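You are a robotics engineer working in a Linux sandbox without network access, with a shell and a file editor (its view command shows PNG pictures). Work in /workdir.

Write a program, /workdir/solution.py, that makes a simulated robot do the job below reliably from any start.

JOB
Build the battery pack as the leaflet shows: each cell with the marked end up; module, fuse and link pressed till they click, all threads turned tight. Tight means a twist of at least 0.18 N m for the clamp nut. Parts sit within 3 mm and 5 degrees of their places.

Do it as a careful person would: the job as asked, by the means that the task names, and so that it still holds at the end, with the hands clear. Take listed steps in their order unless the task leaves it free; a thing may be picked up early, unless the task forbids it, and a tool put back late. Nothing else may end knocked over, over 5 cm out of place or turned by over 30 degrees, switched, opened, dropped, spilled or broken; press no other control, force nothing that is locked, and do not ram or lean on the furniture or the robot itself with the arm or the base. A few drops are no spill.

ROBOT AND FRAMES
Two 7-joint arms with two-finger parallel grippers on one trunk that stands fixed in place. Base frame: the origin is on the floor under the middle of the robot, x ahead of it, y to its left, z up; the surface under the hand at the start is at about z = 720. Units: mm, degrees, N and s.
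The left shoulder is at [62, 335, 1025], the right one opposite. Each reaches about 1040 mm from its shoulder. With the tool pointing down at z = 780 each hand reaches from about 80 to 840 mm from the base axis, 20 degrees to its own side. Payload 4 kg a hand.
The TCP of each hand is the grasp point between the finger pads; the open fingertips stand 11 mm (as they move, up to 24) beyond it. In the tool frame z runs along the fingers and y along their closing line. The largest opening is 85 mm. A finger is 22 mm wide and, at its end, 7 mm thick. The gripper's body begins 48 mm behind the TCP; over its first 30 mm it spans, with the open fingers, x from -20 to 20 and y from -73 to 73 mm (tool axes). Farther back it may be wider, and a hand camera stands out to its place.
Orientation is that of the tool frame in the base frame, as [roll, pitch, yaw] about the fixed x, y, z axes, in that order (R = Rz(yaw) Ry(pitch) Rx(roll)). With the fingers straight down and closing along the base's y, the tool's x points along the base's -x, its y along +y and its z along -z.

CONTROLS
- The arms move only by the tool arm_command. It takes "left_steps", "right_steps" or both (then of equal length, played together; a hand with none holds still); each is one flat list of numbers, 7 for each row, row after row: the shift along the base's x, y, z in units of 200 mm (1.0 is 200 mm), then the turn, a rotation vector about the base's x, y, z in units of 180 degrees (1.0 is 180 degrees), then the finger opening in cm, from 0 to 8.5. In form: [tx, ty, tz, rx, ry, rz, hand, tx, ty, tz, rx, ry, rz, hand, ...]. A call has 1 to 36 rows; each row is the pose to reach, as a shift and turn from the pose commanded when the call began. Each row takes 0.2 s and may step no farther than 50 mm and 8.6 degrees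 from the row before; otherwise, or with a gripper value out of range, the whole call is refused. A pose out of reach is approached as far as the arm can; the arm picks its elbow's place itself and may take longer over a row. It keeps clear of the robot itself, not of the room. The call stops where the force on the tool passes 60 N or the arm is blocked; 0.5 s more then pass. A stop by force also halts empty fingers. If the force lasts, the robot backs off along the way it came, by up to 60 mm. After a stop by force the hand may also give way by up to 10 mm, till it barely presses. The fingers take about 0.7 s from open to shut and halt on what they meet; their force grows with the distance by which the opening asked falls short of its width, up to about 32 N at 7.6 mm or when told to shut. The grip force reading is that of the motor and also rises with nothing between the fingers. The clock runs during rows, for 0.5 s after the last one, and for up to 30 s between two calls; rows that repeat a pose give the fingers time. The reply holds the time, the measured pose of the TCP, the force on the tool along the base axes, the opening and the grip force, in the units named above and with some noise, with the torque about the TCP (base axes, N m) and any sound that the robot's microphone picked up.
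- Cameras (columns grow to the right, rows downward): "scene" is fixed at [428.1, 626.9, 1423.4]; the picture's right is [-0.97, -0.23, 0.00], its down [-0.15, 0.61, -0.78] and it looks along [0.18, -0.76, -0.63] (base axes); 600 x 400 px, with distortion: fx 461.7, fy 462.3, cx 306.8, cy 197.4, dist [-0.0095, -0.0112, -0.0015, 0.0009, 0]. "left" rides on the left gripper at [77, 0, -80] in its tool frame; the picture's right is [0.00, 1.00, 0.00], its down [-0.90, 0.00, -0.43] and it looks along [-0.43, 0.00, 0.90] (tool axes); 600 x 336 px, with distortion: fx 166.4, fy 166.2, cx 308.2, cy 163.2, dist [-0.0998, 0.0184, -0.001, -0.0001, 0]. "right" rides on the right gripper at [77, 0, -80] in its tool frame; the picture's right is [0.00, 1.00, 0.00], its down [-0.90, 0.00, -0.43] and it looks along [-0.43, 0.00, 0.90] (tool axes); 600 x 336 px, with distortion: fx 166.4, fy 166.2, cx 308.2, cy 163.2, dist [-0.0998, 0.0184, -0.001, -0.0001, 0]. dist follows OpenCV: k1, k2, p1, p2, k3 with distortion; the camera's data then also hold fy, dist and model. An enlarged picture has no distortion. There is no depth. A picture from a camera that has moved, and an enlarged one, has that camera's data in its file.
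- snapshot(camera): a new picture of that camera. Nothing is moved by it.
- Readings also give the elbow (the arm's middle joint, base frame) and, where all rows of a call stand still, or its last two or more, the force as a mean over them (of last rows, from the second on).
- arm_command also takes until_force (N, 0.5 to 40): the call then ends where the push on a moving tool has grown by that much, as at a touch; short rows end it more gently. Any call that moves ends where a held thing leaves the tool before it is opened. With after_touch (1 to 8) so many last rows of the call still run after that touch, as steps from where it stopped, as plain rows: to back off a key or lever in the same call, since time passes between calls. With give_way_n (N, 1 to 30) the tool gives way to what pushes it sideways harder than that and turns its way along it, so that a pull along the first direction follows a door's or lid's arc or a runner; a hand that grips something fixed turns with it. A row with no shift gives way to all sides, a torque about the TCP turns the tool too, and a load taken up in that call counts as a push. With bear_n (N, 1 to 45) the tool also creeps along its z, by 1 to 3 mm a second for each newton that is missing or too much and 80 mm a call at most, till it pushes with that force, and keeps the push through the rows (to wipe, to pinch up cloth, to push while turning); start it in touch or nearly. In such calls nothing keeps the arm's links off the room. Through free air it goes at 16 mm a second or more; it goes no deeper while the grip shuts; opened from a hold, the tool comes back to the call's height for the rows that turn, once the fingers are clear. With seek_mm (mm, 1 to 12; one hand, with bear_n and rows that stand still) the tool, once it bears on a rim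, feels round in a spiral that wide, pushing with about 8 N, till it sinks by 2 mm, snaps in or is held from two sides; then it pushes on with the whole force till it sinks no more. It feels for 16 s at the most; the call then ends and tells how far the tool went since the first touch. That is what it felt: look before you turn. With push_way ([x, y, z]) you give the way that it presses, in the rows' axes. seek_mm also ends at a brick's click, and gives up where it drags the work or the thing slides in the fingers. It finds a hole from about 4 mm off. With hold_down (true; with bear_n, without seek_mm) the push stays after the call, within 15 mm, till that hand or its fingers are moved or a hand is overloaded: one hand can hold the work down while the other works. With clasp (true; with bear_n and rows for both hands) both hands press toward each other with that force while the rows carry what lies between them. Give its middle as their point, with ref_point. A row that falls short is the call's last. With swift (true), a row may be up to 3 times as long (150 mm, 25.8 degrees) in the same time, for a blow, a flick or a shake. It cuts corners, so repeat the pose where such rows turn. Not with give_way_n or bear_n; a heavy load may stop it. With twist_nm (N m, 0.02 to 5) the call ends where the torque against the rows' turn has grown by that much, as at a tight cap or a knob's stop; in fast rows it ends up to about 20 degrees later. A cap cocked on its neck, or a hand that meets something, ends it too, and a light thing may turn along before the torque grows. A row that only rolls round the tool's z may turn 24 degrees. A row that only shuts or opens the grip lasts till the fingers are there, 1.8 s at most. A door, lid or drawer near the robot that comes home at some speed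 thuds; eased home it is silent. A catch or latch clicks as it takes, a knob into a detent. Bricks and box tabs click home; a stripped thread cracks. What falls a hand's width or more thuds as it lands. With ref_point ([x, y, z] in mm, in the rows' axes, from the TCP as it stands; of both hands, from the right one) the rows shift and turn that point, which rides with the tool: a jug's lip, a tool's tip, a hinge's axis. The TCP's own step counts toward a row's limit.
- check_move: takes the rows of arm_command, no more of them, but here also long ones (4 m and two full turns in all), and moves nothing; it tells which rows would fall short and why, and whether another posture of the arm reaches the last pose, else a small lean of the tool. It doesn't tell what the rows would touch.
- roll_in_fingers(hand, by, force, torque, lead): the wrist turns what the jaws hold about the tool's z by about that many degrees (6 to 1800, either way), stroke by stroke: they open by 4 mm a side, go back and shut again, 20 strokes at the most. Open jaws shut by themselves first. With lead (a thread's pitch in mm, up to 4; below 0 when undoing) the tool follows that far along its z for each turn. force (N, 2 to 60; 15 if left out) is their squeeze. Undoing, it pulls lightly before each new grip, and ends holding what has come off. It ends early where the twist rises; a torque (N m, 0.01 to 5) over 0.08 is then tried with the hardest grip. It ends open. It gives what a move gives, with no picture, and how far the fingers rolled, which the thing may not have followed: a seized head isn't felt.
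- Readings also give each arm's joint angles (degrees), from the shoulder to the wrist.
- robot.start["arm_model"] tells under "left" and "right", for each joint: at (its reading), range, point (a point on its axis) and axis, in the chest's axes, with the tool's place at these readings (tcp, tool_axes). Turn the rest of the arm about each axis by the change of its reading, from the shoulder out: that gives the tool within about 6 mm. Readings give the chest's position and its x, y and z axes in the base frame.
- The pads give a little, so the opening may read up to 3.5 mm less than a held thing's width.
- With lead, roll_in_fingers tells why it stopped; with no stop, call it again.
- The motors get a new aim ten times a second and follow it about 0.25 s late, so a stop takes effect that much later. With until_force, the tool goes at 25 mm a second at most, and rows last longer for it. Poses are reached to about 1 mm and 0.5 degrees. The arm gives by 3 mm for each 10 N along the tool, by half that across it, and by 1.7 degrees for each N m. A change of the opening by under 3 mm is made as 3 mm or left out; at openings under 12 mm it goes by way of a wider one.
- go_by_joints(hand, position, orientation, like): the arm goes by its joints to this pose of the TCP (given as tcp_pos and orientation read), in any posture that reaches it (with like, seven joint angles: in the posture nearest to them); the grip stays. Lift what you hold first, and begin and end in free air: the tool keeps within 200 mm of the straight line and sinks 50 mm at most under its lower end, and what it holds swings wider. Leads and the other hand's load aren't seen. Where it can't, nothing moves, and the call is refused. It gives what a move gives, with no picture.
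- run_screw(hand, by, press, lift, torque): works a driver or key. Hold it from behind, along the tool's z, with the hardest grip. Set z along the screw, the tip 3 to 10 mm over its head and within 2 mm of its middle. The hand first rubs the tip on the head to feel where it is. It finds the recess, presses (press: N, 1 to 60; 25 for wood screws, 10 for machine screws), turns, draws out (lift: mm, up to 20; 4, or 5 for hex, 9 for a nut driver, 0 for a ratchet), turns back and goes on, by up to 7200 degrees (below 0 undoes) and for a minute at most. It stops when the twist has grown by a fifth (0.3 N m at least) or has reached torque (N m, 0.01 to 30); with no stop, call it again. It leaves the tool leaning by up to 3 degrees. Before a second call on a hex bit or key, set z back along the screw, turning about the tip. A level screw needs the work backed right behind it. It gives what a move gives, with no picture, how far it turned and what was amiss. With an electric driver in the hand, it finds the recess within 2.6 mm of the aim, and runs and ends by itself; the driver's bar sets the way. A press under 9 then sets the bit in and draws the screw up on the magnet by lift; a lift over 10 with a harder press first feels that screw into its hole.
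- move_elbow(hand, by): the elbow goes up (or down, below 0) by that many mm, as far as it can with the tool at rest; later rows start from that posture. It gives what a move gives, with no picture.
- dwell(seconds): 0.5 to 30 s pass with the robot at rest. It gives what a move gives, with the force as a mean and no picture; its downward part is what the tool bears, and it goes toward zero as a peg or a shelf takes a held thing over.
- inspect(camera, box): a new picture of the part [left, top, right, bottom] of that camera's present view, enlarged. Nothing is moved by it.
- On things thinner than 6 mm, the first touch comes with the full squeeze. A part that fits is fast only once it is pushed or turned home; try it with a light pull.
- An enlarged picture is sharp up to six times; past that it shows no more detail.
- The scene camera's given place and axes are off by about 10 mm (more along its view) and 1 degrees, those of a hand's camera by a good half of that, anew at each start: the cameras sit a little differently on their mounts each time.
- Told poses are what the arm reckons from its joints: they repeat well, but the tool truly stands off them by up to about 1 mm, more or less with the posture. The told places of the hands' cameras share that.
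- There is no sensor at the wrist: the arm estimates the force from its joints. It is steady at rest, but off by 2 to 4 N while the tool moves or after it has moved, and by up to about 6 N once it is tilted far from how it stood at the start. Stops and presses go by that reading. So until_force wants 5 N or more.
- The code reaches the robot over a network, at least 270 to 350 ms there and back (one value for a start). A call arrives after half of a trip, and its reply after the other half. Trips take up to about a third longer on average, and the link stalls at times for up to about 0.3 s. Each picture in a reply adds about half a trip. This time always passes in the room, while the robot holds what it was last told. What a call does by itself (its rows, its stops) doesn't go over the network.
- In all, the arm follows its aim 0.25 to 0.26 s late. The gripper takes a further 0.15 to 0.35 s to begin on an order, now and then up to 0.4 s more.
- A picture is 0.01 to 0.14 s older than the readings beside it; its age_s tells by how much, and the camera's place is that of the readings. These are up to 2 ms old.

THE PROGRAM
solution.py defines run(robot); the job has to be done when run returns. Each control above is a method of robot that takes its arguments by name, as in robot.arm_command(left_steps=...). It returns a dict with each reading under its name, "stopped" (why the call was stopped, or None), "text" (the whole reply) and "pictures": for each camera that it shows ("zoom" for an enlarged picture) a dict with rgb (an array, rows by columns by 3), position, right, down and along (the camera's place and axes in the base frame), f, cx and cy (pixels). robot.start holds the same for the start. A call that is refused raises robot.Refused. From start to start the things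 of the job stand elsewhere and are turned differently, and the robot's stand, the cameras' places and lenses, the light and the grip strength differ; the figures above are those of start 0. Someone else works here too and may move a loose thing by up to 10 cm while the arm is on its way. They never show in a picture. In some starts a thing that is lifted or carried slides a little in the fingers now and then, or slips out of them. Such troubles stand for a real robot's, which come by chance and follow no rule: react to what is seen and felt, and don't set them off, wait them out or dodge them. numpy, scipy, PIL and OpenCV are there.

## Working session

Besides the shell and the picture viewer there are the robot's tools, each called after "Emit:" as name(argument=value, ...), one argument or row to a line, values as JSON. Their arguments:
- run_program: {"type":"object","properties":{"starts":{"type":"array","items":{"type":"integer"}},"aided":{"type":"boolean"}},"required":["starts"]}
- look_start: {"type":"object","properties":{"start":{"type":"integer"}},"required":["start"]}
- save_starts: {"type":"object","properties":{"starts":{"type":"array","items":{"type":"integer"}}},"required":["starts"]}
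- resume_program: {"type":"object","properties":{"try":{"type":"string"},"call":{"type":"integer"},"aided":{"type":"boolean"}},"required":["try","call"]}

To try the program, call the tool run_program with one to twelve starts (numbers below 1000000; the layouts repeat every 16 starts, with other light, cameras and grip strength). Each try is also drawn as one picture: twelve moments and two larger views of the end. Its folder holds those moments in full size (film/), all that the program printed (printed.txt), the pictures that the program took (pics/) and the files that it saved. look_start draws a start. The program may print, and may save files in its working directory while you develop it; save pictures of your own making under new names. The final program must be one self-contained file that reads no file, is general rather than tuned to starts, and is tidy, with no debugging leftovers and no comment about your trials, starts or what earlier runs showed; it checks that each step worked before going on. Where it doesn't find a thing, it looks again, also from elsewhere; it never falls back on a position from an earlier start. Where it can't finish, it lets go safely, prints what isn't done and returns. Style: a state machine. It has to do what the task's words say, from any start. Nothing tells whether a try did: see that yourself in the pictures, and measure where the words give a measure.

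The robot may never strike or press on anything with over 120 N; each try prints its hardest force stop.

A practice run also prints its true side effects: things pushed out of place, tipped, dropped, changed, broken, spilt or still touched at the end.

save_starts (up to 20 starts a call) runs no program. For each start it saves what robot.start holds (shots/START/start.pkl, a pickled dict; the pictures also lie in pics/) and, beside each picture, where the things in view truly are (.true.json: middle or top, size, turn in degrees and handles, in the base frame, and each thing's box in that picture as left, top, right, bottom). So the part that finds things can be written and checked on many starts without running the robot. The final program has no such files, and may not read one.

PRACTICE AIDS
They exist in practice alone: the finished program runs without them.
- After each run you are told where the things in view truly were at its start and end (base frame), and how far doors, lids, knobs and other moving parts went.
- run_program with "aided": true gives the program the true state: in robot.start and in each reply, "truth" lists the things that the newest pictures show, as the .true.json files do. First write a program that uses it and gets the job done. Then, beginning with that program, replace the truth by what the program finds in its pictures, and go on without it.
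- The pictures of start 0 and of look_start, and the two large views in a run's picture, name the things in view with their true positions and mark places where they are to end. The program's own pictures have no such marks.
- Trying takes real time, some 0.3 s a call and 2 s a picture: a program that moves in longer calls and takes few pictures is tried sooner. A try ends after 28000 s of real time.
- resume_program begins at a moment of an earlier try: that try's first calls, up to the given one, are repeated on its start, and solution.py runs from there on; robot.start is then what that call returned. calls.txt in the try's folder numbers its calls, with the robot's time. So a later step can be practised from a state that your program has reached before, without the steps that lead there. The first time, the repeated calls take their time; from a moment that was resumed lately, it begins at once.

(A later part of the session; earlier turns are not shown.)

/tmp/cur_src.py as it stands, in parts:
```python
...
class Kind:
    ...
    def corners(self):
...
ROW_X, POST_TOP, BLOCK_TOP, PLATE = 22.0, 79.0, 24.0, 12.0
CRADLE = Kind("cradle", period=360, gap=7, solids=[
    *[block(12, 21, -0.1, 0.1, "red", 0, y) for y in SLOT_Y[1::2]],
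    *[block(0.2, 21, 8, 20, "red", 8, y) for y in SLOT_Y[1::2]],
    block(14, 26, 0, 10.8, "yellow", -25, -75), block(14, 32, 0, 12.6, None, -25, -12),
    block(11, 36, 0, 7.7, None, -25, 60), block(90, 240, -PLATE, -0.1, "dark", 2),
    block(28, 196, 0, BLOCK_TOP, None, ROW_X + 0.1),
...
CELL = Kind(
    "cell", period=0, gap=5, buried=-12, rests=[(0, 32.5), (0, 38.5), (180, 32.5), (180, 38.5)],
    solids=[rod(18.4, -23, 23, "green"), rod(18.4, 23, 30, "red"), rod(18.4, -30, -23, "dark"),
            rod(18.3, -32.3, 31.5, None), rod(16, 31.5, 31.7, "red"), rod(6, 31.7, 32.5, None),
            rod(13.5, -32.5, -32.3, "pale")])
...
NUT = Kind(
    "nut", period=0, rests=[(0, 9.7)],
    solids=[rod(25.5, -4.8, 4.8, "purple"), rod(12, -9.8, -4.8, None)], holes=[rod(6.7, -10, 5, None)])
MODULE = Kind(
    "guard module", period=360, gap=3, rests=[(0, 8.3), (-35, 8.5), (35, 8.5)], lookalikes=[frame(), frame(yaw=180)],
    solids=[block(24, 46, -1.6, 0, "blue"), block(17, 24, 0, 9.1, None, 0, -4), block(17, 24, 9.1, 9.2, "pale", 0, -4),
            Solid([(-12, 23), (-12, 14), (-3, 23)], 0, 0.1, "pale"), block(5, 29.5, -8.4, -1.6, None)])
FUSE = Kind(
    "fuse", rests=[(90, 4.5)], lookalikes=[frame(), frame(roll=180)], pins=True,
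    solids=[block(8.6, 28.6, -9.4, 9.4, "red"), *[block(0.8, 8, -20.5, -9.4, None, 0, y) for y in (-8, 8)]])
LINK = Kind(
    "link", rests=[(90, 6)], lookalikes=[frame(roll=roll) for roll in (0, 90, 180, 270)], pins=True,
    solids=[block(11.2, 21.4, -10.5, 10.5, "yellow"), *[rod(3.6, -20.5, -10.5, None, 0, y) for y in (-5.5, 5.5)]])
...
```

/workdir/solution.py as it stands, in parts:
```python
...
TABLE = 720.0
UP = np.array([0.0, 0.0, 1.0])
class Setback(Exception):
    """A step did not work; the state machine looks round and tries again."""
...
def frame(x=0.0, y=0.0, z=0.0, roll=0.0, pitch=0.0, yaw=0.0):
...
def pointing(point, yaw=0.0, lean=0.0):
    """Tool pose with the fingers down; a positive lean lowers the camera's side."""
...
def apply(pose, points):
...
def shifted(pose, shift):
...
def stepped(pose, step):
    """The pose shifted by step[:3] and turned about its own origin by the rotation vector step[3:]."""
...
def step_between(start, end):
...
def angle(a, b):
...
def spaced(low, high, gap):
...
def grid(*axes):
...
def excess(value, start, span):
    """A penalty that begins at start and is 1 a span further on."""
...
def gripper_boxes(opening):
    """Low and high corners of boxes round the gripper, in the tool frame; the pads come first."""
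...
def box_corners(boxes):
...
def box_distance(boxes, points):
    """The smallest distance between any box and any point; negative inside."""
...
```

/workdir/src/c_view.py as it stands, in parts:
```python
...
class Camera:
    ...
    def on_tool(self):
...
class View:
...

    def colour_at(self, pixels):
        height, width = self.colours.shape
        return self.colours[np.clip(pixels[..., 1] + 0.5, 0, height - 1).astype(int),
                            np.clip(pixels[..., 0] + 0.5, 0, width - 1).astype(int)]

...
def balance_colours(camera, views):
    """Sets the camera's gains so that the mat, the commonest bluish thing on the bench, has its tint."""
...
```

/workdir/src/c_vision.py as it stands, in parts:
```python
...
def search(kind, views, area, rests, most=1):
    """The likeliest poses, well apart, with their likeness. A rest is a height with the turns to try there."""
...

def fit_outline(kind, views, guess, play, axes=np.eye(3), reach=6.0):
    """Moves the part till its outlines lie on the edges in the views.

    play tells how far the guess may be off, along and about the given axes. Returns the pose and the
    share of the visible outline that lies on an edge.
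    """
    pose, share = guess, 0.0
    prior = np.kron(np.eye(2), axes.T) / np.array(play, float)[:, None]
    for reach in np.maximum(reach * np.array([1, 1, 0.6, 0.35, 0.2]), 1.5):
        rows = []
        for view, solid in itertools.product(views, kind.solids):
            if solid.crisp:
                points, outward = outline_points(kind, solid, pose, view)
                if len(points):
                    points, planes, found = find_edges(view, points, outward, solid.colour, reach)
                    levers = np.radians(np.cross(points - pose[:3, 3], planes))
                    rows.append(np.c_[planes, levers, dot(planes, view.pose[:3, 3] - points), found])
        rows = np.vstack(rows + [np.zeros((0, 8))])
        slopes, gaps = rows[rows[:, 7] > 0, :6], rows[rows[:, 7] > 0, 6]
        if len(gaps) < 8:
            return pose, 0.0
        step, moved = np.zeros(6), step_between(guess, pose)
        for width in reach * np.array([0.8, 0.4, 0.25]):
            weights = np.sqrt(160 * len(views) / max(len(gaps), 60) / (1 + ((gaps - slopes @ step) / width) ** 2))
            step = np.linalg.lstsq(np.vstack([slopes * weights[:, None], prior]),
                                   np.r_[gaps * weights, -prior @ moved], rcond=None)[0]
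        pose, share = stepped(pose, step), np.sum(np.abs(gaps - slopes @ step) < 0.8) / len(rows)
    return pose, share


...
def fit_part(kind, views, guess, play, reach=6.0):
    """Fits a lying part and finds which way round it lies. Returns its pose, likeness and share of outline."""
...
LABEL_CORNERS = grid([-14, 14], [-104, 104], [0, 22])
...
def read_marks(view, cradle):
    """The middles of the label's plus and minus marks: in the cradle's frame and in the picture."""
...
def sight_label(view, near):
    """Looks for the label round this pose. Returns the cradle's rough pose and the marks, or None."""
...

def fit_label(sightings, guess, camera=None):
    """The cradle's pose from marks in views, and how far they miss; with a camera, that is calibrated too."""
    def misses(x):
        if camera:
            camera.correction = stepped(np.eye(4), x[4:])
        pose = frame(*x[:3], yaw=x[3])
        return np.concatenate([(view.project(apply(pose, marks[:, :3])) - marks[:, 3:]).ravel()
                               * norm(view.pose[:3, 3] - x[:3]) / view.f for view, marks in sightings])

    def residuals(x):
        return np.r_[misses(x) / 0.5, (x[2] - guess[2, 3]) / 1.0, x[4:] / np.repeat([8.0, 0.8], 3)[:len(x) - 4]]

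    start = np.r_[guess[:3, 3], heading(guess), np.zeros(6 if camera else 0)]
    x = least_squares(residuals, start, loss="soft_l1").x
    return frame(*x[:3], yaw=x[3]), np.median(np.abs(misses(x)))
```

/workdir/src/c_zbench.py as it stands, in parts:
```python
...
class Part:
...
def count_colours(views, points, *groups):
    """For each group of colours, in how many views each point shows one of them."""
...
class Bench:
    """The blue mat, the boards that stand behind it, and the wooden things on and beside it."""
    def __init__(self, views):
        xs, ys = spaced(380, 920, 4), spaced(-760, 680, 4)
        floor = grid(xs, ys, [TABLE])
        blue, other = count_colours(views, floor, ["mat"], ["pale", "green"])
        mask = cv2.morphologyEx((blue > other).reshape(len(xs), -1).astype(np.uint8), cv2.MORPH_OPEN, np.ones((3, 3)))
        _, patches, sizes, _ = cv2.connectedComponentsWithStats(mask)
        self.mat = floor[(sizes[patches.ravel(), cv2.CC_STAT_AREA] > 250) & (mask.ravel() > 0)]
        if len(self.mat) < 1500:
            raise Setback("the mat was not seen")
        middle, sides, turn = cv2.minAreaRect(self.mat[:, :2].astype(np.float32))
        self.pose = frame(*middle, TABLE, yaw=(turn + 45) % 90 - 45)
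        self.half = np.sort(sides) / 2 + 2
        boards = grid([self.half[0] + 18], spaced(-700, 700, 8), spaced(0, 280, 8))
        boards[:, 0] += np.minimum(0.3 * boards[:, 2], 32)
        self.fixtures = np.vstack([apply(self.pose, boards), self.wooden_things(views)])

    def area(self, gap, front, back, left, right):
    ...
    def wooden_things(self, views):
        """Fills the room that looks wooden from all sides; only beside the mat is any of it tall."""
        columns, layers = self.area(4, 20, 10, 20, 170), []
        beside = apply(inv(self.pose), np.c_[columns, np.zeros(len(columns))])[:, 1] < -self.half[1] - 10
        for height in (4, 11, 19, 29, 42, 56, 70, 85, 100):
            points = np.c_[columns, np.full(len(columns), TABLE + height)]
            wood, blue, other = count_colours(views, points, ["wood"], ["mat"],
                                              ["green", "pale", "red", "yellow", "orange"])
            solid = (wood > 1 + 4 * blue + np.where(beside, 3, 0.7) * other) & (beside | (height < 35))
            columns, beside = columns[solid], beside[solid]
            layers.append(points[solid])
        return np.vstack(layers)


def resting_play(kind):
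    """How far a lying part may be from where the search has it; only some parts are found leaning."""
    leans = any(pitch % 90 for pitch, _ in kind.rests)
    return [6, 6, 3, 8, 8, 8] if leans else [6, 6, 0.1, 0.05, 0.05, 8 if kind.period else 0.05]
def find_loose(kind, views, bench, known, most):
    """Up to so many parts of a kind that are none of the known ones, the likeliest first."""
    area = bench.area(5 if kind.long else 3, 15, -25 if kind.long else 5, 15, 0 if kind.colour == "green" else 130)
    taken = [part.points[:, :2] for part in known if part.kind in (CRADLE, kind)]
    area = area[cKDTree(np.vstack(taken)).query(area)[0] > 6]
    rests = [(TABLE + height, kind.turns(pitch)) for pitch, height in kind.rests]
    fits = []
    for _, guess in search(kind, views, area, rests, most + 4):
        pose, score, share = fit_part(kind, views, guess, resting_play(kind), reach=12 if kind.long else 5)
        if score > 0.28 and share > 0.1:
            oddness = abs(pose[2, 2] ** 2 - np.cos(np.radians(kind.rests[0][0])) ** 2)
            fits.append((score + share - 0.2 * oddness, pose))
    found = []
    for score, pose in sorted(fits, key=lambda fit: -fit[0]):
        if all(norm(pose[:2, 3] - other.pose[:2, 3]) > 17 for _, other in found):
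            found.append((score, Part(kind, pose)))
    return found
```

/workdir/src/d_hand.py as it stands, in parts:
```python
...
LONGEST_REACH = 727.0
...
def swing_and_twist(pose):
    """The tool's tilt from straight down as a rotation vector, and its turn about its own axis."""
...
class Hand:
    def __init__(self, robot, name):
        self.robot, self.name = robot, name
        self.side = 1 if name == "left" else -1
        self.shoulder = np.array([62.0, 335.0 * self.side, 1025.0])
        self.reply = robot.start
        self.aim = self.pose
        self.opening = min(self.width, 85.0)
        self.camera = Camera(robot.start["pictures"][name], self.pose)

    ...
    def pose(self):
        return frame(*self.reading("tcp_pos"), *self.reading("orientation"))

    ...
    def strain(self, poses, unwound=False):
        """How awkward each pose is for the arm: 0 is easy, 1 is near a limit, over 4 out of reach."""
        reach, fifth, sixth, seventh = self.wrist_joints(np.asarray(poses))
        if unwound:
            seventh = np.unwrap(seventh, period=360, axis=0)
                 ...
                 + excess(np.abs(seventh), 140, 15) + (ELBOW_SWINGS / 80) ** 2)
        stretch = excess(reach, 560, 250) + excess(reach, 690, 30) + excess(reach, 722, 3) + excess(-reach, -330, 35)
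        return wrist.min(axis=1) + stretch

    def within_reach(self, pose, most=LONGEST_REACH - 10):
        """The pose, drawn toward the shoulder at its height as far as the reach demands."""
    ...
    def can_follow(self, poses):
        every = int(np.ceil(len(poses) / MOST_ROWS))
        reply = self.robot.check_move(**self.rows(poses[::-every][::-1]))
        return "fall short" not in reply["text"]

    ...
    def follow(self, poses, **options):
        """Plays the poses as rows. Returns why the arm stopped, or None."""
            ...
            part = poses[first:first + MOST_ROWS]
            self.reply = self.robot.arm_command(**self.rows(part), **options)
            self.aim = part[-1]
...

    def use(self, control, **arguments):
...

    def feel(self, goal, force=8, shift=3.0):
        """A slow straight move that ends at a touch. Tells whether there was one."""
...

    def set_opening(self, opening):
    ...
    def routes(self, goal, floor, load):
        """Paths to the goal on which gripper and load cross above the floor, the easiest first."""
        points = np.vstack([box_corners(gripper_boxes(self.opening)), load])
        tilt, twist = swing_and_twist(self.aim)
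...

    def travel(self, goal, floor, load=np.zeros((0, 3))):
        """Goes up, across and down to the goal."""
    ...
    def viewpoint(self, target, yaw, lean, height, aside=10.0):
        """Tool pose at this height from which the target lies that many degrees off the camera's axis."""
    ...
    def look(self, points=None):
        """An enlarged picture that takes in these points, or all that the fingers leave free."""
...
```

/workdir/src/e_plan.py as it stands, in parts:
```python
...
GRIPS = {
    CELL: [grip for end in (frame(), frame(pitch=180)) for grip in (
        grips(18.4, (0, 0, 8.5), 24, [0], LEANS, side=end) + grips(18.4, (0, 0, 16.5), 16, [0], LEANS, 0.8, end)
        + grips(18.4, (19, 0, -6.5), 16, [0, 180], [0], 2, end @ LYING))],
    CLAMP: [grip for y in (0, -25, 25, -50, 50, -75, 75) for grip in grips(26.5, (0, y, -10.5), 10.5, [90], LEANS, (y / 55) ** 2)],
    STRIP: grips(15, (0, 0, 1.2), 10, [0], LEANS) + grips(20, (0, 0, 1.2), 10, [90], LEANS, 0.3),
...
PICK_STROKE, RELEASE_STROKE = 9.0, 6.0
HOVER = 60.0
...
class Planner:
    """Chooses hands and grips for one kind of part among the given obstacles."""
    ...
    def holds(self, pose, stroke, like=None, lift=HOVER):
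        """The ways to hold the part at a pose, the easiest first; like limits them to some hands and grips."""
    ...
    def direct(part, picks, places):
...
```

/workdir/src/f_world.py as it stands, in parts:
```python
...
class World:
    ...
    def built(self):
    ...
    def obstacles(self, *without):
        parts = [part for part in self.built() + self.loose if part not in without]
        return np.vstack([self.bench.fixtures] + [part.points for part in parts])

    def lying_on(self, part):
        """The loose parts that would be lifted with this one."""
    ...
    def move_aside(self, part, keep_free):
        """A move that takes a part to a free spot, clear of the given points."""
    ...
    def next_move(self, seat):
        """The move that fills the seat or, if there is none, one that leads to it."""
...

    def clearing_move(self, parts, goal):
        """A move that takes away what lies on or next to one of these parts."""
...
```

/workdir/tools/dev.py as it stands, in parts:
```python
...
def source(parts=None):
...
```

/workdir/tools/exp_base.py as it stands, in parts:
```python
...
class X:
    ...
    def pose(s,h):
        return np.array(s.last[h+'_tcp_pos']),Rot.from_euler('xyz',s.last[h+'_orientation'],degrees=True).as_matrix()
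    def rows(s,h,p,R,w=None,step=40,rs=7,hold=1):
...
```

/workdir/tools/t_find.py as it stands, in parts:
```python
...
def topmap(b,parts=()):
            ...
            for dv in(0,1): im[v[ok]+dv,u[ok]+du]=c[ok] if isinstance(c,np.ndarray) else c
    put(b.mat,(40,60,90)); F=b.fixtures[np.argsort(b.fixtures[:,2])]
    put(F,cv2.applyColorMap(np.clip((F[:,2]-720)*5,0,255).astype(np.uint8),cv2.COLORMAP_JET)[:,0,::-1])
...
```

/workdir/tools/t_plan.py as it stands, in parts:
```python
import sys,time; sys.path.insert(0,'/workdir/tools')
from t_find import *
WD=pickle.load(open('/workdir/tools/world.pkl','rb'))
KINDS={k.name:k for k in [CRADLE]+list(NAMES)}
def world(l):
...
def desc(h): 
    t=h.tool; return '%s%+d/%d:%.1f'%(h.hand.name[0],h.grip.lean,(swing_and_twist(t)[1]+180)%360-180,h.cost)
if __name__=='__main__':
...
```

View /workdir/v/a.png

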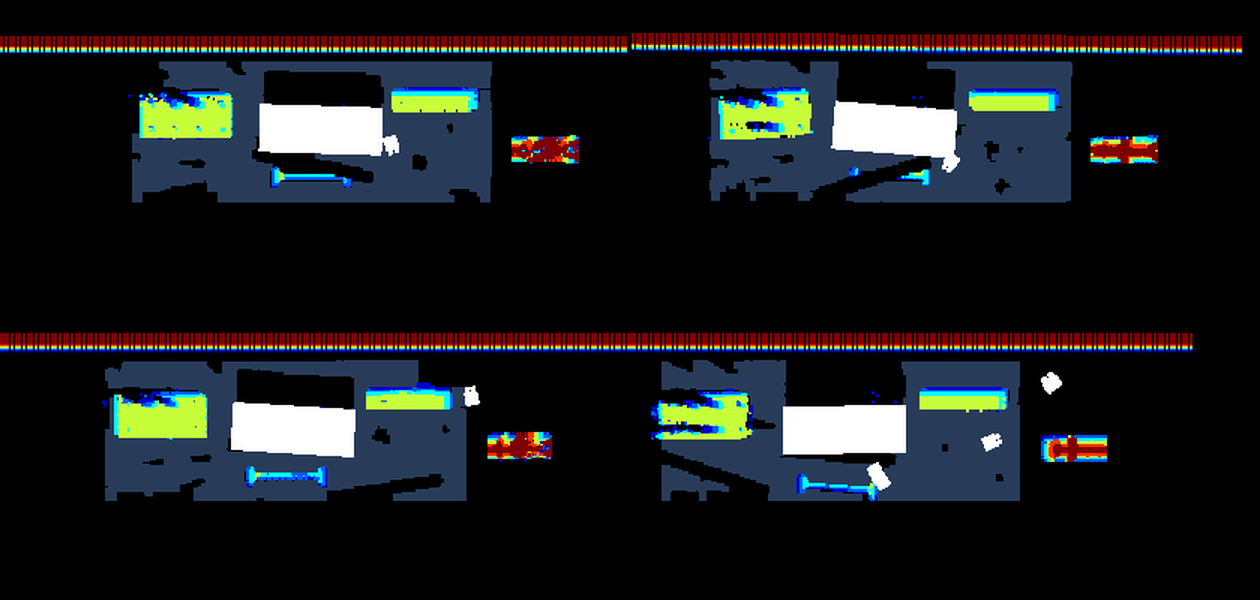

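```bash
cd /workdir
python3 - <<'E'
p='src/c_zbench.py'; s=open(p).read()
s=s.replace('''        self.fixtures = np.vstack([apply(self.pose, boards), self.wooden_things(views)])
''','''        self.boards, self.wood = apply(self.pose, boards), self.wooden_things(views)
''')
s=s.replace("self.area(4, 20, 10, 20, 170)","self.area(2.5, 20, 10, 20, 170)").replace("(4, 11, 19, 29, 42, 56, 70, 85, 100)","(4, 12.5, 19, 29, 42, 56, 70, 85, 100)")
s=s.replace('''        return np.vstack(layers)
''','''        return np.vstack(layers)

    def carve(self, view):
        """Drops the supposed wood through which a close view sees something blue."""
        self.wood = self.wood[count_colours([view], self.wood, ["mat", "blue"])[0] == 0]
''')
open(p,'w').write(s)
p='src/f_world.py'; s=open(p).read()
s=s.replace("np.vstack([self.bench.fixtures] + ","np.vstack([self.bench.boards, self.bench.wood] + ")
s=s.replace('''    def clearing_move(''','''    def cradle_move(self):
        """A move that brings both posts under an upright hand, or clears its way; None if they are."""
        def strain(pose):
            tools = [pose @ shifted(seat.pose, UP * 20) @ NUT.spins @ GRIPS[NUT][0].tool
                     for seat in self.seats if seat.kind is NUT and not seat.filled]
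            return max(min(hand.strain(each).min() for hand in self.hands) for each in tools)

        def gap(points, pose):
            return box_distance(np.array([[(-43, -120, -PLATE), (47, 120, 200)]]), apply(inv(pose), points))

        now = self.cradle.pose
        if strain(now) < 1.0:
            return None
        options = []
        for shift in grid(spaced(-110, 0, 10), spaced(-60, 60, 10), [0]):
            way = [shifted(now, shift * share) for share in (0.3, 0.6, 1)]
            if strain(way[-1]) < strain(now) - 0.3 and min(gap(self.bench.wood, pose) for pose in way) > 8:
                blockers = [part for part in self.loose if min(gap(part.points, pose) for pose in way) < 8
                            or gap(part.points, way[-1]) < min(32, gap(part.points, now))]
                options.append((2 * strain(way[-1]) + norm(shift) / 50 + 0.7 * len(blockers), way, blockers))
        for _, way, blockers in sorted(options, key=lambda option: option[0])[:6]:
            if blockers:
                move = self.move_aside(blockers[0], np.vstack([apply(pose, CRADLE.points) for pose in way]))
            else:
                around = np.vstack([self.obstacles(self.cradle), apply(now, CRADLE.solids[-3].corners)])
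                planner = Planner(self.hands, CRADLE, around)
                move = planner.direct(self.cradle, planner.holds(now, PICK_STROKE),
                                      Planner(self.hands, CRADLE, self.bench.wood).holds(way[-1], PICK_STROKE))
            if move:
                return move
        return None

    def clearing_move(''')
open(p,'w').write(s)
p='src/d_hand.py'; s=open(p).read()
s=s.replace("        return wrist.min(axis=1) + stretch","        return wrist.min(axis=1) + stretch + excess(-self.side * np.asarray(poses)[:, 1, 3], 90, 130)")
s=s.replace("points = np.vstack([box_corners(gripper_boxes(self.opening)), load])","points = np.vstack([box_corners(gripper_boxes(max(self.opening, self.width))), load])")
open(p,'w').write(s)
p='src/c_view.py'; s=open(p).read()
s=s.replace('''    def colour_at(self''','''    def refresh(self):
        """To be called when the camera's calibration has changed."""
        self.__dict__.pop("colours", None)

    def colour_at(self''')
open(p,'w').write(s)
E
sed -i 's/b.fixtures\[np.argsort(b.fixtures\[:,2\])\]/np.vstack([b.boards,b.wood[np.argsort(b.wood[:,2])]])/' tools/t_find.py
cat > src/g_build.py <<'E'


# ---------------------------------------------------------------- the state machine

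CRUISE = TABLE + 118          # gripper and load cross the bench above this height
LABEL_HEIGHT = TABLE + PLATE
MOST_SETBACKS = 14

# Yaw, lean, aim in front of the label, and height of the poses from which a camera is calibrated.
LABEL_STATIONS = [(0, 10, 0, 880), (45, 25, 0, 890), (70, -10, 30, 880), (110, -35, 30, 880), (165, -25, 50, 880)]
# Position, yaw and lean of the left hand's poses for looking over the bench; the right hand mirrors them.
FRONT_STATIONS = [((600, 400, 910), 0, 0), ((600, 130, 910), 0, 0), ((650, 40, 890), 0, 10)]
BACK_STATIONS = [((620, 200, 910), 130, -15), ((640, 420, 910), 170, -15)]


class Builder:
    """Each state is a method that returns the next state; a Setback leads to the state recover."""

    def __init__(self, robot):
        self.robot = robot
        self.hands = [Hand(robot, "left"), Hand(robot, "right")]
        self.world = World(self.hands)
        self.move = self.hand = self.held = None      # the move under way, its hand, and the part's pose in that
        self.examined = set()
        self.setbacks = 0

    def run(self):
        state = self.unfold
        while state:
            try:
                state = state()
            except (Setback, self.robot.Refused) as trouble:
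                print(f"Setback in {state.__name__}: {trouble}")
                self.setbacks += 1
                state = self.recover if self.setbacks <= MOST_SETBACKS else None

    # -- helpers

    def other(self, hand):
        return self.hands[hand is self.hands[0]]

    def park(self, hand):
        goal = pointing((400, 520 * hand.side, 1020), 30 * hand.side)
        if norm(hand.aim[:3, 3] - goal[:3, 3]) > 10:
            hand.travel(goal, CRUISE)

    def call_up(self, hand, opening):
        """Parks the other hand and sets this one's opening for its next move."""
        self.park(self.other(hand))
        hand.opening = opening

    def look_from(self, hand, stations):
        views = []
        for (x, y, z), yaw, lean in stations:
            hand.travel(pointing((x, y * hand.side, z), yaw * hand.side, lean), CRUISE)
            views.append(hand.look())
        return views

    def spot_cradle(self, views):
        area = grid(spaced(500, 820, 4), spaced(-340, 340, 4))
        turns = [frame(yaw=yaw) for yaw in spaced(-45, 45, 5)]
        found = [entry for view in views for entry in search(CRADLE, [view], area, [(LABEL_HEIGHT, turns)])]
        score, pose = max(found, key=lambda entry: entry[0], default=(0, None))
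        if score < 0.3:
            raise Setback("the cradle was not seen")
        return pose

    def calibrate(self, hand, sightings):
        found = [(view, sight_label(view, self.world.cradle.pose)) for view in sightings]
        found = [(view, *sighting) for view, sighting in found if sighting]
        if len(found) < 3:
            raise Setback("the cradle's label could not be read")
        pose = fit_label([(view, marks) for view, _, marks in found], found[0][1], hand.camera)[0]
        for view in sightings:
            view.refresh()
        pose[2, 3], marks = LABEL_HEIGHT, [(view, read_marks(view, pose)) for view in sightings]
        pose, miss = fit_label(marks, pose, hand.camera)
        if miss > 0.5:
            raise Setback("the views of the label do not agree")
        hand.label_height, self.world.cradle.pose = pose[2, 3], pose

    def sight_cradle(self, hand):
        """Measures the cradle's pose anew from where the hand is."""
        near = self.world.cradle.pose.copy()
        near[2, 3] = hand.label_height
        view = hand.look(apply(near, LABEL_CORNERS))
        sighting = sight_label(view, near)
        if not sighting:
            raise Setback("the cradle is not where it was")
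        self.world.cradle.pose = fit_label([(view, sighting[1])], near, rise=0.15)[0]

    @property
    def load(self):
        """The held part's corners in the tool frame."""
        return apply(self.held, self.move.part.kind.corners)

    def check_hold(self):
        """Sees where the part sits in the fingers; it can slide and turn in the plane of the pads."""
        hand, kind = self.hand, self.move.part.kind
        tool = hand.pose
        guess = tool @ self.held
        view = hand.look(apply(guess, kind.corners * 1.5 if not kind.long else kind.corners * [2, 1.1, 2]))
        pose, share = fit_outline(kind, [view], guess, [0.15, 0.1, 0.15, 0.05, 0.15, 0.05], tool[:3, :3], reach=2)
        slid, slid_share = fit_outline(kind, [view], guess, [5, 0.1, 5, 0.05, 8, 0.05], tool[:3, :3], reach=7)
        if slid_share > share + 0.08:
            pose, share = slid, slid_share
        self.held = inv(tool) @ pose

    def above(self, tool):
        """The pose over this one at which gripper and load clear all that is on the bench."""
        points = np.vstack([box_corners(gripper_boxes(self.hand.width)), self.load])
        return shifted(tool, UP * max(CRUISE - 6 - apply(tool, points)[:, 2].min(), 0))

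    def grasp(self, hand, grip, pose):
        """Shuts the fingers on the part that stands at this pose."""
        off = step_between(np.eye(4), inv(pose @ grip.tool) @ hand.pose) * [1, 0, 1, 0, 1, 0]
        hand.set_opening(0)
        if not -4.5 < hand.width - grip.width < 3:
            raise Setback(f"the fingers shut to {hand.width:.0f} mm, not to {grip.width:.0f} mm")
        self.hand, self.held = hand, inv(grip.tool @ stepped(np.eye(4), off))

    def let_go(self, stroke):
        hand, self.held = self.hand, None
        hand.set_opening(self.move.place.grip.width + stroke)
        hand.move(hand.within_reach(shifted(hand.aim, UP * HOVER), LONGEST_REACH), 20)

    # -- states

    def unfold(self):
        for hand in self.hands:
            hand.use("go_by_joints", position=[480, 330 * hand.side, 1040], orientation=[180, 0, 180 + 40 * hand.side],
                     like=[-15, 30, -20, 80, 10, 75, 120])
        return self.survey

    def survey(self):
        """Looks over the bench with both hands, and calibrates their cameras on the first round."""
        world, views, cradle = self.world, [], None
        for hand in self.hands:
            self.call_up(hand, 85)
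            fresh = hand.label_height is None
            seen = self.look_from(hand, FRONT_STATIONS)
            if fresh:
                balance_colours(hand.camera, seen)
            world.cradle = cradle = cradle or Part(CRADLE, self.spot_cradle(seen[1:]))
            labels = []
            for yaw, lean, ahead, height in LABEL_STATIONS[::1 if fresh else 2]:
                hand.travel(hand.viewpoint(apply(cradle.pose, (-ahead, 0, 0)), yaw * hand.side, lean, height), CRUISE)
                seen.append(hand.look())
                if fresh:
                    labels.append(hand.look(apply(cradle.pose, LABEL_CORNERS * [2, 1.1, 1])))
                elif yaw == 0:
                    self.sight_cradle(hand)
            if fresh:
                self.calibrate(hand, labels)
            views += seen + self.look_from(hand, BACK_STATIONS)
        for view in views:
            view.refresh()
        world.take_stock(views)
        self.examined.clear()
        return self.choose

    def choose(self):
        world = self.world
        seat = next((seat for seat in world.seats if not seat.filled), None)
        if not seat:
            return self.finish
        self.unseen = [part for part in world.loose if part.kind is seat.kind is not CELL and part not in self.examined]
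        if self.unseen:
            return self.examine
        self.move = seat.kind is NUT and world.cradle_move() or world.next_move(seat)
        part = self.move.part
        if part.kind not in (CELL, CRADLE) and part not in self.examined:
            self.unseen = [part]
            return self.examine
        return self.draw_cradle if part is world.cradle else self.fetch

    def examine(self):
        """Looks closely at a part from two sides."""
        part = self.unseen[0]
        hand = self.hands[bool(part.pose[1, 3] < 0)]
        self.call_up(hand, 85)
        around = part.pose[:3, 3] + grid(*[[-1, 1]] * 3) * ((130, 130, 10) if part.kind.long else (42, 42, 10))
        views = []
        for yaw, lean in ((0, 15), (150, -25)):
            hand.travel(hand.viewpoint(part.pose[:3, 3], yaw * hand.side, lean, CRUISE + 30), CRUISE)
            views.append(hand.look(around))
            self.world.bench.carve(views[-1])
        pose, score, share = fit_part(part.kind, views, part.pose, resting_play(part.kind))
        if score < 0.25 or share < 0.2:
            raise Setback(f"the {part.kind.name} is not where it was")
        part.pose = pose
        self.examined.add(part)
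        return self.choose

    def fetch(self):
        """Hovers over the part, measures its place once more, and picks it up."""
        pick, part = self.move.pick, self.move.part
        hand, kind = pick.hand, part.kind
        self.call_up(hand, pick.grip.width + PICK_STROKE)
        hand.travel(shifted(pick.tool, UP * HOVER), CRUISE)
        view = hand.look(np.vstack([part.points + shift for shift in grid([-14, 14], [-14, 14], [0])]))
        pose, score, share = fit_part(kind, [view], pick.pose, [4, 4, 0.05, 0.05, 0.05, 6 if kind.period else 0.05])
        if score < 0.25 or share < 0.2:
            raise Setback(f"the {kind.name} is not where it was")
        step = step_between(pick.pose, pose)
        part.pose = pose
        if norm(step[:3]) > 5 or norm(step[3:]) > 10:
            return self.choose
        tool = pose @ pick.grip.tool
        hand.move(shifted(tool, UP * 45))
        if hand.feel(tool) and hand.pose[2, 3] > tool[2, 3] + 1.5:
            raise Setback(f"the fingers met something beside the {kind.name}")
        self.grasp(hand, pick.grip, pose)
        hand.move(shifted(hand.aim, UP * HOVER), 15)
        return self.hand_over if self.move.meeting else self.insert if self.move.seat else self.set_down

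    def hand_over(self):
        giving, taking = self.move.meeting
        giver, taker = giving.hand, taking.hand
        giver.travel(giving.pose @ inv(self.held), CRUISE, self.load)
        self.check_hold()
        cell = giver.pose @ self.held @ inv(giving.pose) @ taking.pose
        away = cell[:3, 2] * np.sign(taking.grip.tool[2, 3])
        taker.opening = taking.grip.width + 20
        taker.travel(shifted(cell @ taking.grip.tool, away * 110), CRUISE)
        taker.move(shifted(cell @ taking.grip.tool, away * 45))
        view = taker.look(apply(cell, CELL.corners * [3, 3, 1.3]))
        cell, share = fit_outline(CELL, [view], cell, [1, 1, 1, 0.3, 0.3, 0.05], cell[:3, :3], reach=5)
        if share < 0.15:
            raise Setback("the cell is not in the giving hand")
        taker.move(shifted(cell @ taking.grip.tool, away * 35))
        if taker.feel(cell @ taking.grip.tool):
            raise Setback("the taking hand met something")
        self.grasp(taker, taking.grip, cell)
        giver.set_opening(giving.grip.width + 20)
        giver.move(shifted(giver.aim, -away * 110), 20)
        self.park(giver)
        return self.insert

    def set_down(self):
        hand, move = self.hand, self.move
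        hand.travel(self.above(move.place.tool), CRUISE, self.load)
        self.check_hold()
        tool = move.place.pose @ inv(self.held)
        hand.move(shifted(tool, UP * 40), 20)
        hand.feel(shifted(tool, -UP * 1.5), force=6)
        if hand.pose[2, 3] > tool[2, 3] + 5:
            raise Setback(f"the {move.part.kind.name} came down on something")
        move.part.pose = move.place.pose
        self.let_go(PICK_STROKE)
        return self.choose

    def draw_cradle(self):
        """Takes the cradle by its fuse socket and draws it over the mat."""
        move, cradle = self.move, self.world.cradle
        hand, grip = move.pick.hand, move.pick.grip
        self.call_up(hand, grip.width + PICK_STROKE)
        hand.travel(shifted(move.pick.tool, UP * 100), CRUISE)
        self.sight_cradle(hand)
        tool = cradle.pose @ grip.tool
        hand.move(shifted(tool, UP * 45), 20)
        if hand.feel(tool) and hand.pose[2, 3] > tool[2, 3] + 2:
            raise Setback("the fingers met something beside the socket")
        self.grasp(hand, grip, cradle.pose)
        stuck = hand.feel(shifted(hand.aim, (move.place.pose - cradle.pose)[:3, 3] * [1, 1, 0]), force=20)
        cradle.pose = hand.pose @ self.held
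        self.let_go(PICK_STROKE)
        self.sight_cradle(hand)
        if stuck:
            raise Setback("the cradle ran into something")
        return self.choose

    def insert(self):
        """Measures cradle and held part from just beside the seat, and lowers the part into it."""
        hand, world, seat = self.hand, self.world, self.move.seat
        within = inv(world.cradle.pose) @ self.move.place.pose
        tool = self.above(self.move.place.pose @ inv(self.held))
        eye = apply(inv(world.cradle.pose) @ tool, hand.camera.on_tool[:3, 3])
        hand.travel(hand.within_reach(shifted(tool, world.cradle.pose[:3, 0] * min(-55 - eye[0], 0))), CRUISE, self.load)
        self.sight_cradle(hand)
        self.check_hold()
        tool = world.cradle.pose @ within @ inv(self.held)

        def height():
            return hand.pose[2, 3] - tool[2, 3]

        hand.move(hand.within_reach(self.above(tool), LONGEST_REACH), 25)
        hand.move(shifted(tool, UP * max(seat.entry + 12, min(height(), 55))), 20)
        if not hand.feel(shifted(tool, UP * (seat.entry + 2))):
            hand.feel(shifted(tool, -UP), force=7, shift=1.5)
        if height() > seat.entry + 4:
            raise Setback(f"the {seat.name} met something over its seat")
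        if height() > 2:
            hand.follow([hand.aim] * 2, bear_n=8, seek_mm=4, push_way=[0, 0, -1])
        return self.tighten if seat.kind is NUT else self.press if seat.kind in (MODULE, FUSE, LINK) else self.release

    def tighten(self):
        hand = self.hand
        for _ in range(4):
            hand.use("roll_in_fingers", by=1080, force=20, torque=0.3, lead=1.0)
            if hand.reply["stopped"]:
                break
        return self.release

    def press(self):
        hand = self.hand
        hand.follow([hand.aim] * 10, bear_n=25, push_way=[0, 0, -1])
        return self.release

    def release(self):
        seat = self.move.seat
        self.let_go(RELEASE_STROKE if seat.kind is not NUT else PICK_STROKE)
        seat.filled = True
        self.world.loose.remove(self.move.part)
        return self.choose

    def recover(self):
        return None

    def finish(self):
        for hand in self.hands:
            self.park(hand)
        return None


def run(robot):
    Builder(robot).run()
E
python3 - <<'E'
p='/workdir/src/f_world.py'; s=open(p).read()
s=s.replace('''    def lying_on(''','''    def take_stock(self, views):
        """Finds the fixed things and as many loose parts of each kind as there are empty seats."""
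        self.bench, self.loose = Bench(views), []
        wanted = [seat.kind for seat in self.seats if not seat.filled]
        for kind in dict.fromkeys(wanted):
            found = find_loose(kind, views, self.bench, self.built(), wanted.count(kind))
            self.loose += [part for _, part in found[:wanted.count(kind)]]

    def lying_on(''')
open(p,'w').write(s)
p='/workdir/src/d_hand.py'; s=open(p).read()
s=s.replace('''self.pose)

    def reading''','''self.pose)
        self.label_height = None        # of the cradle's label as this arm reckons it, once it is calibrated

    def reading''')
s=s.replace("def feel(self, goal, force=8, shift=3.0):","def feel(self, goal, force=8, shift=4.5):")
open(p,'w').write(s)
p='/workdir/src/c_vision.py'; s=open(p).read()
s=s.replace("def fit_label(sightings, guess, camera=None):","def fit_label(sightings, guess, camera=None, rise=1.0):").replace("(x[2] - guess[2, 3]) / 1.0","(x[2] - guess[2, 3]) / rise")
open(p,'w').write(s)
E
cat > tools/devrun.py <<'E'
"""Dev harness: logs calls, views and fits; checkpoints the Builder at each state; resumes."""
import sys,os,pickle,types,time,re,json,traceback
sys.path.insert(0,'/workdir/tools')
from dev import source
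import numpy as np
np.set_printoptions(precision=2,suppress=True,linewidth=200)
def module(text=None):
    m=types.ModuleType('cur'); sys.modules['cur']=m; text=text or source(); exec(compile(text,'cur.py','exec'),m.__dict__); return m
def shared(m):
    d={('kind',k.name):k for k in m.GRIPS}
    d.update({('grip',k.name,i):g for k in m.GRIPS for i,g in enumerate(m.GRIPS[k])}); return d
def dump(m,obj,path,robot=None):
    ids={id(v):k for k,v in shared(m).items()}
    if robot is not None: ids[id(robot)]=('robot',)
    class P(pickle.Pickler):
        def persistent_id(s,o): return ids.get(id(o))
    with open(path,'wb') as f: P(f,4).dump(obj)
def load(m,path,robot=None):
    d=shared(m); d[('robot',)]=robot
    class U(pickle.Unpickler):
        def persistent_load(s,k): return d.get(tuple(k))
    return U(open(path,'rb')).load()
class Proxy:
    def __init__(s,r,log,n=0): s.r,s.log,s.n=r,log,n; s.start=r.start; s.Refused=r.Refused; s.truth=r.start.get('truth'); s.t=0
    def __getattr__(s,name):
        def call(**k):
            s.n+=1
            try: rep=getattr(s.r,name)(**k)
            except s.r.Refused as e: s.log('  #%d %s REFUSED %s'%(s.n,name,e)); raise
            s.t=rep.get('time_s',s.t)
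            if rep.get('truth'): s.truth=rep['truth']
            if name in('inspect','check_move'):
                if 'fall short' in rep['text']: s.log('  #%d check: %s'%(s.n,rep['text'][:200].replace('\n',' ')))
                return rep
            h=k.get('hand') or ('left' if 'left_steps' in k else 'right')
            o={a:b for a,b in k.items() if not a.endswith('steps') and a not in('hand','like','orientation','push_way')}
            extra=[l for l in rep['text'].split('\n') if not re.match(r'(time_s|left_|right_|chest)',l) and l.strip()]
            s.log('  #%d t%.0f %s %s%s p%s w%.1f F%s %s'%(s.n,s.t,h[0],'' if name=='arm_command' else name,o or '',np.array(rep[h+'_tcp_pos']),rep[h+'_width'],np.array(rep[h+'_force']),' | '.join(extra)[:400]))
            rep.pop('pictures',None); return rep
        return call
def run(robot):
    text=source(); open('cur.py','w').write(text); m=module(text); F=open('log.txt','w')
    def log(*a): print(*a,file=F,flush=True)
    opt=json.load(open('/workdir/tools/opt.json')); os.makedirs('ck',exist_ok=True); os.makedirs('fits',exist_ok=True)
    px=Proxy(robot,log,opt.get('call',0))
    if opt.get('resume'):
        b,name=load(m,'/workdir/runs/%s/ck/%d.pkl'%(opt['resume'],opt['call']),px)
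    else: b,name=m.Builder(px),'unfold'
    m.LOG,m.PX=log,px
    def wrapfit(fn):
        f=getattr(m,fn)
        def g(kind,views,guess,play,*a,**k):
            r=f(kind,views,guess,play,*a,**k)
            if len(views)<=3 and not(fn=='fit_outline' and sys._getframe(1).f_code.co_name=='fit_part'):
                g.n+=1; tag='%d_%s%d'%(px.n,fn[4],g.n); who=sys._getframe(1).f_code.co_name
                ax=a[0] if a else np.eye(3); st=m.step_between(guess,r[0]); st=np.r_[st[:3]@ax,st[3:]@ax]
                c=m.apply(r[0],(kind.corners.min(0)+kind.corners.max(0))/2); tr=[t for t in px.truth or [] if t['name'].endswith(kind.name.split()[-1])]
                t=min(tr,key=lambda t:np.linalg.norm(t['centre']-c)) if tr else None
                log('  fit',tag,who,kind.name,'step',st,np.array(r[1:]),'err %s tilt %.1f/%s'%(c-t['centre'],m.angle(r[0][:3,2],m.UP),t['tilt']) if t else '')
                for v in views: v.__dict__.pop('colours',None) if False else None
                dump(m,dict(kind=kind,views=[{k_:x for k_,x in v.__dict__.items() if k_!='colours'} for v in views],guess=guess,play=play,a=a,k=k,r=r,truth=t,who=who),'fits/%s.pkl'%tag)
            return r
        g.n=0; setattr(m,fn,g)
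    wrapfit('fit_outline'); wrapfit('fit_part')
    sl=m.sight_label
    def sight(view,near):
        r=sl(view,near); log('  label',None if r is None else (len(r[1]),m.step_between(near,r[0])[[0,1,2,5]]))
        if r is None or len(r[1])<7: dump(m,dict(view={k_:x for k_,x in view.__dict__.items() if k_!='colours'},near=near),'fits/%d_label.pkl'%px.n)
        return r
    m.sight_label=sight
    def desc(h): return '%s%+d/%d:%.1f'%(h.hand.name[0],h.grip.lean,(m.swing_and_twist(h.tool)[1]+180)%360-180,h.cost)
    def hook(state):
        nm=state.__name__; mv=b.move
        log('%s #%d t%.0f'%(nm.upper(),px.n,px.t),*(['%s>%s'%(mv.part.kind.name,mv.seat.name if mv.seat else mv.place.pose[:2,3]),mv.part.pose[:3,3],desc(mv.pick),desc(mv.place)] if nm in('fetch','draw_cradle') else []))
        if nm in('choose','insert','hand_over','recover','tighten','press'): dump(m,(b,nm),'ck/%d.pkl'%px.n,px)
        if nm=='choose' and sum(s.filled for s in b.world.seats)>=opt.get('stop',99): return False
        return True
    def pr(*a): log('PRINT',*a); print(*a)
    m.print=pr
    states=[n for n in vars(m.Builder) if n in m.STATES] if hasattr(m,'STATES') else opt['states']
    for n in states:
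        def mk(f):
            def w(self):
                if sys._getframe(1).f_code.co_name=='run' and not hook(f): return None
                return f(self)
            w.__name__=f.__name__; return w
        setattr(m.Builder,n,mk(getattr(m.Builder,n)))
    if name!='unfold': m.Builder.unfold=lambda self: getattr(self,name)
    try: b.run()
    except Exception: log(traceback.format_exc()); print(traceback.format_exc()[-600:])
    log('END t%.0f'%px.t,[s.name for s in b.world.seats if not s.filled])
E
cat > tools/opt.sh <<'E'
#!/bin/bash
# usage: opt.sh [stop N] [resume RUN CALL]; also installs the dev solution.py
python3 - "$@" <<'P'
import sys,json,re
a=sys.argv[1:]; o={}
if 'stop' in a: o['stop']=int(a[a.index('stop')+1])
if 'resume' in a: o['resume']=a[a.index('resume')+1]; o['call']=int(a[a.index('resume')+2])
s=open('/workdir/src/g_build.py').read(); o['states']=re.findall(r'    def (\w+)\(self\)',s[s.index('# -- states'):])
json.dump(o,open('/workdir/tools/opt.json','w'))
open('/workdir/solution.py','w').write("import sys\nsys.path.insert(0,'/workdir/tools')\nfrom devrun import run\n")
P
E
chmod +x tools/opt.sh; tools/opt.sh; cat tools/opt.json; python3 -c "
import sys; sys.path.insert(0,'tools'); import devrun; devrun.module()"; head -5 runs/013_start202/calls.txt
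```

```text
{"states": ["unfold", "survey", "choose", "examine", "fetch", "hand_over", "set_down", "draw_cradle", "insert", "tighten", "press", "release", "recover", "finish"]}1 0.2 s check_move
2 3.5 s arm_command
3 3.8 s check_move
4 6.2 s arm_command
5 6.5 s inspect
```

Emit:
run_program(
  starts=[3],
  aided=true,
)

```text
start 3: the program ran to its end; ended at 204 s after 129 calls; force stops 0; side effects: bp cell7 is still touched; picture: runs/015_start3/film.png
truly, at the start (base frame, mm): pack cradle middle [667.0, -118.0, 765.0], turned -94.0 degrees; pack cell middle [515.0, 192.0, 752.0], turned 98.0 degrees; pack cell middle [720.0, 234.0, 752.0], turned 165.0 degrees; pack cell middle [615.0, 173.0, 758.0], turned -90.0 degrees; pack cell middle [665.0, 173.0, 758.0], turned -90.0 degrees; pack cell middle [560.0, 204.0, 752.0], turned -67.0 degrees; pack cell middle [665.0, 127.0, 758.0], turned -90.0 degrees; pack cell middle [599.0, 39.0, 752.0], turned 169.0 degrees; pack cell middle [729.0, 66.0, 752.0], turned -22.0 degrees; cell clamp middle [585.0, -100.0, 726.0], turned -90.0 degrees; contact strip middle [514.0, -54.0, 738.0], turned 77.0 degrees; clamp nut middle [538.0, -366.0, 727.0], turned 120.0 degrees; clamp nut middle [732.0, -376.0, 727.0], turned 13.0 degrees; guard module middle [517.0, -296.0, 729.0], turned -166.0 degrees; pack fuse middle [580.0, -298.0, 724.0], turned 38.0 degrees; arming link middle [716.0, -488.0, 726.0], turned 43.0 degrees
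truly, at the end (base frame, mm): pack cradle middle [667.0, -118.0, 765.0], turned -94.0 degrees; pack cell middle [689.0, -84.0, 764.0], turned 169.0 degrees; pack cell middle [720.0, 234.0, 752.0], turned 165.0 degrees; pack cell middle [615.0, 173.0, 758.0], turned -90.0 degrees; pack cell middle [665.0, 173.0, 758.0], turned -90.0 degrees; pack cell middle [560.0, 204.0, 752.0], turned -67.0 degrees; pack cell middle [665.0, 127.0, 758.0], turned -90.0 degrees; pack cell middle [692.0, -36.0, 764.0], turned -179.0 degrees; pack cell middle [688.0, -133.0, 788.0], turned -56.0 degrees; cell clamp middle [585.0, -100.0, 726.0], turned -90.0 degrees; contact strip middle [514.0, -54.0, 738.0], turned 77.0 degrees; clamp nut middle [538.0, -366.0, 727.0], turned 120.0 degrees; clamp nut middle [732.0, -376.0, 727.0], turned 13.0 degrees; guard module middle [517.0, -296.0, 729.0], turned -166.0 degrees; pack fuse middle [580.0, -298.0, 724.0], turned 38.0 degrees; arming link middle [716.0, -488.0, 726.0], turned 43.0 degrees
Setback in insert: the cell 5 (plus up) met something over its seat
```

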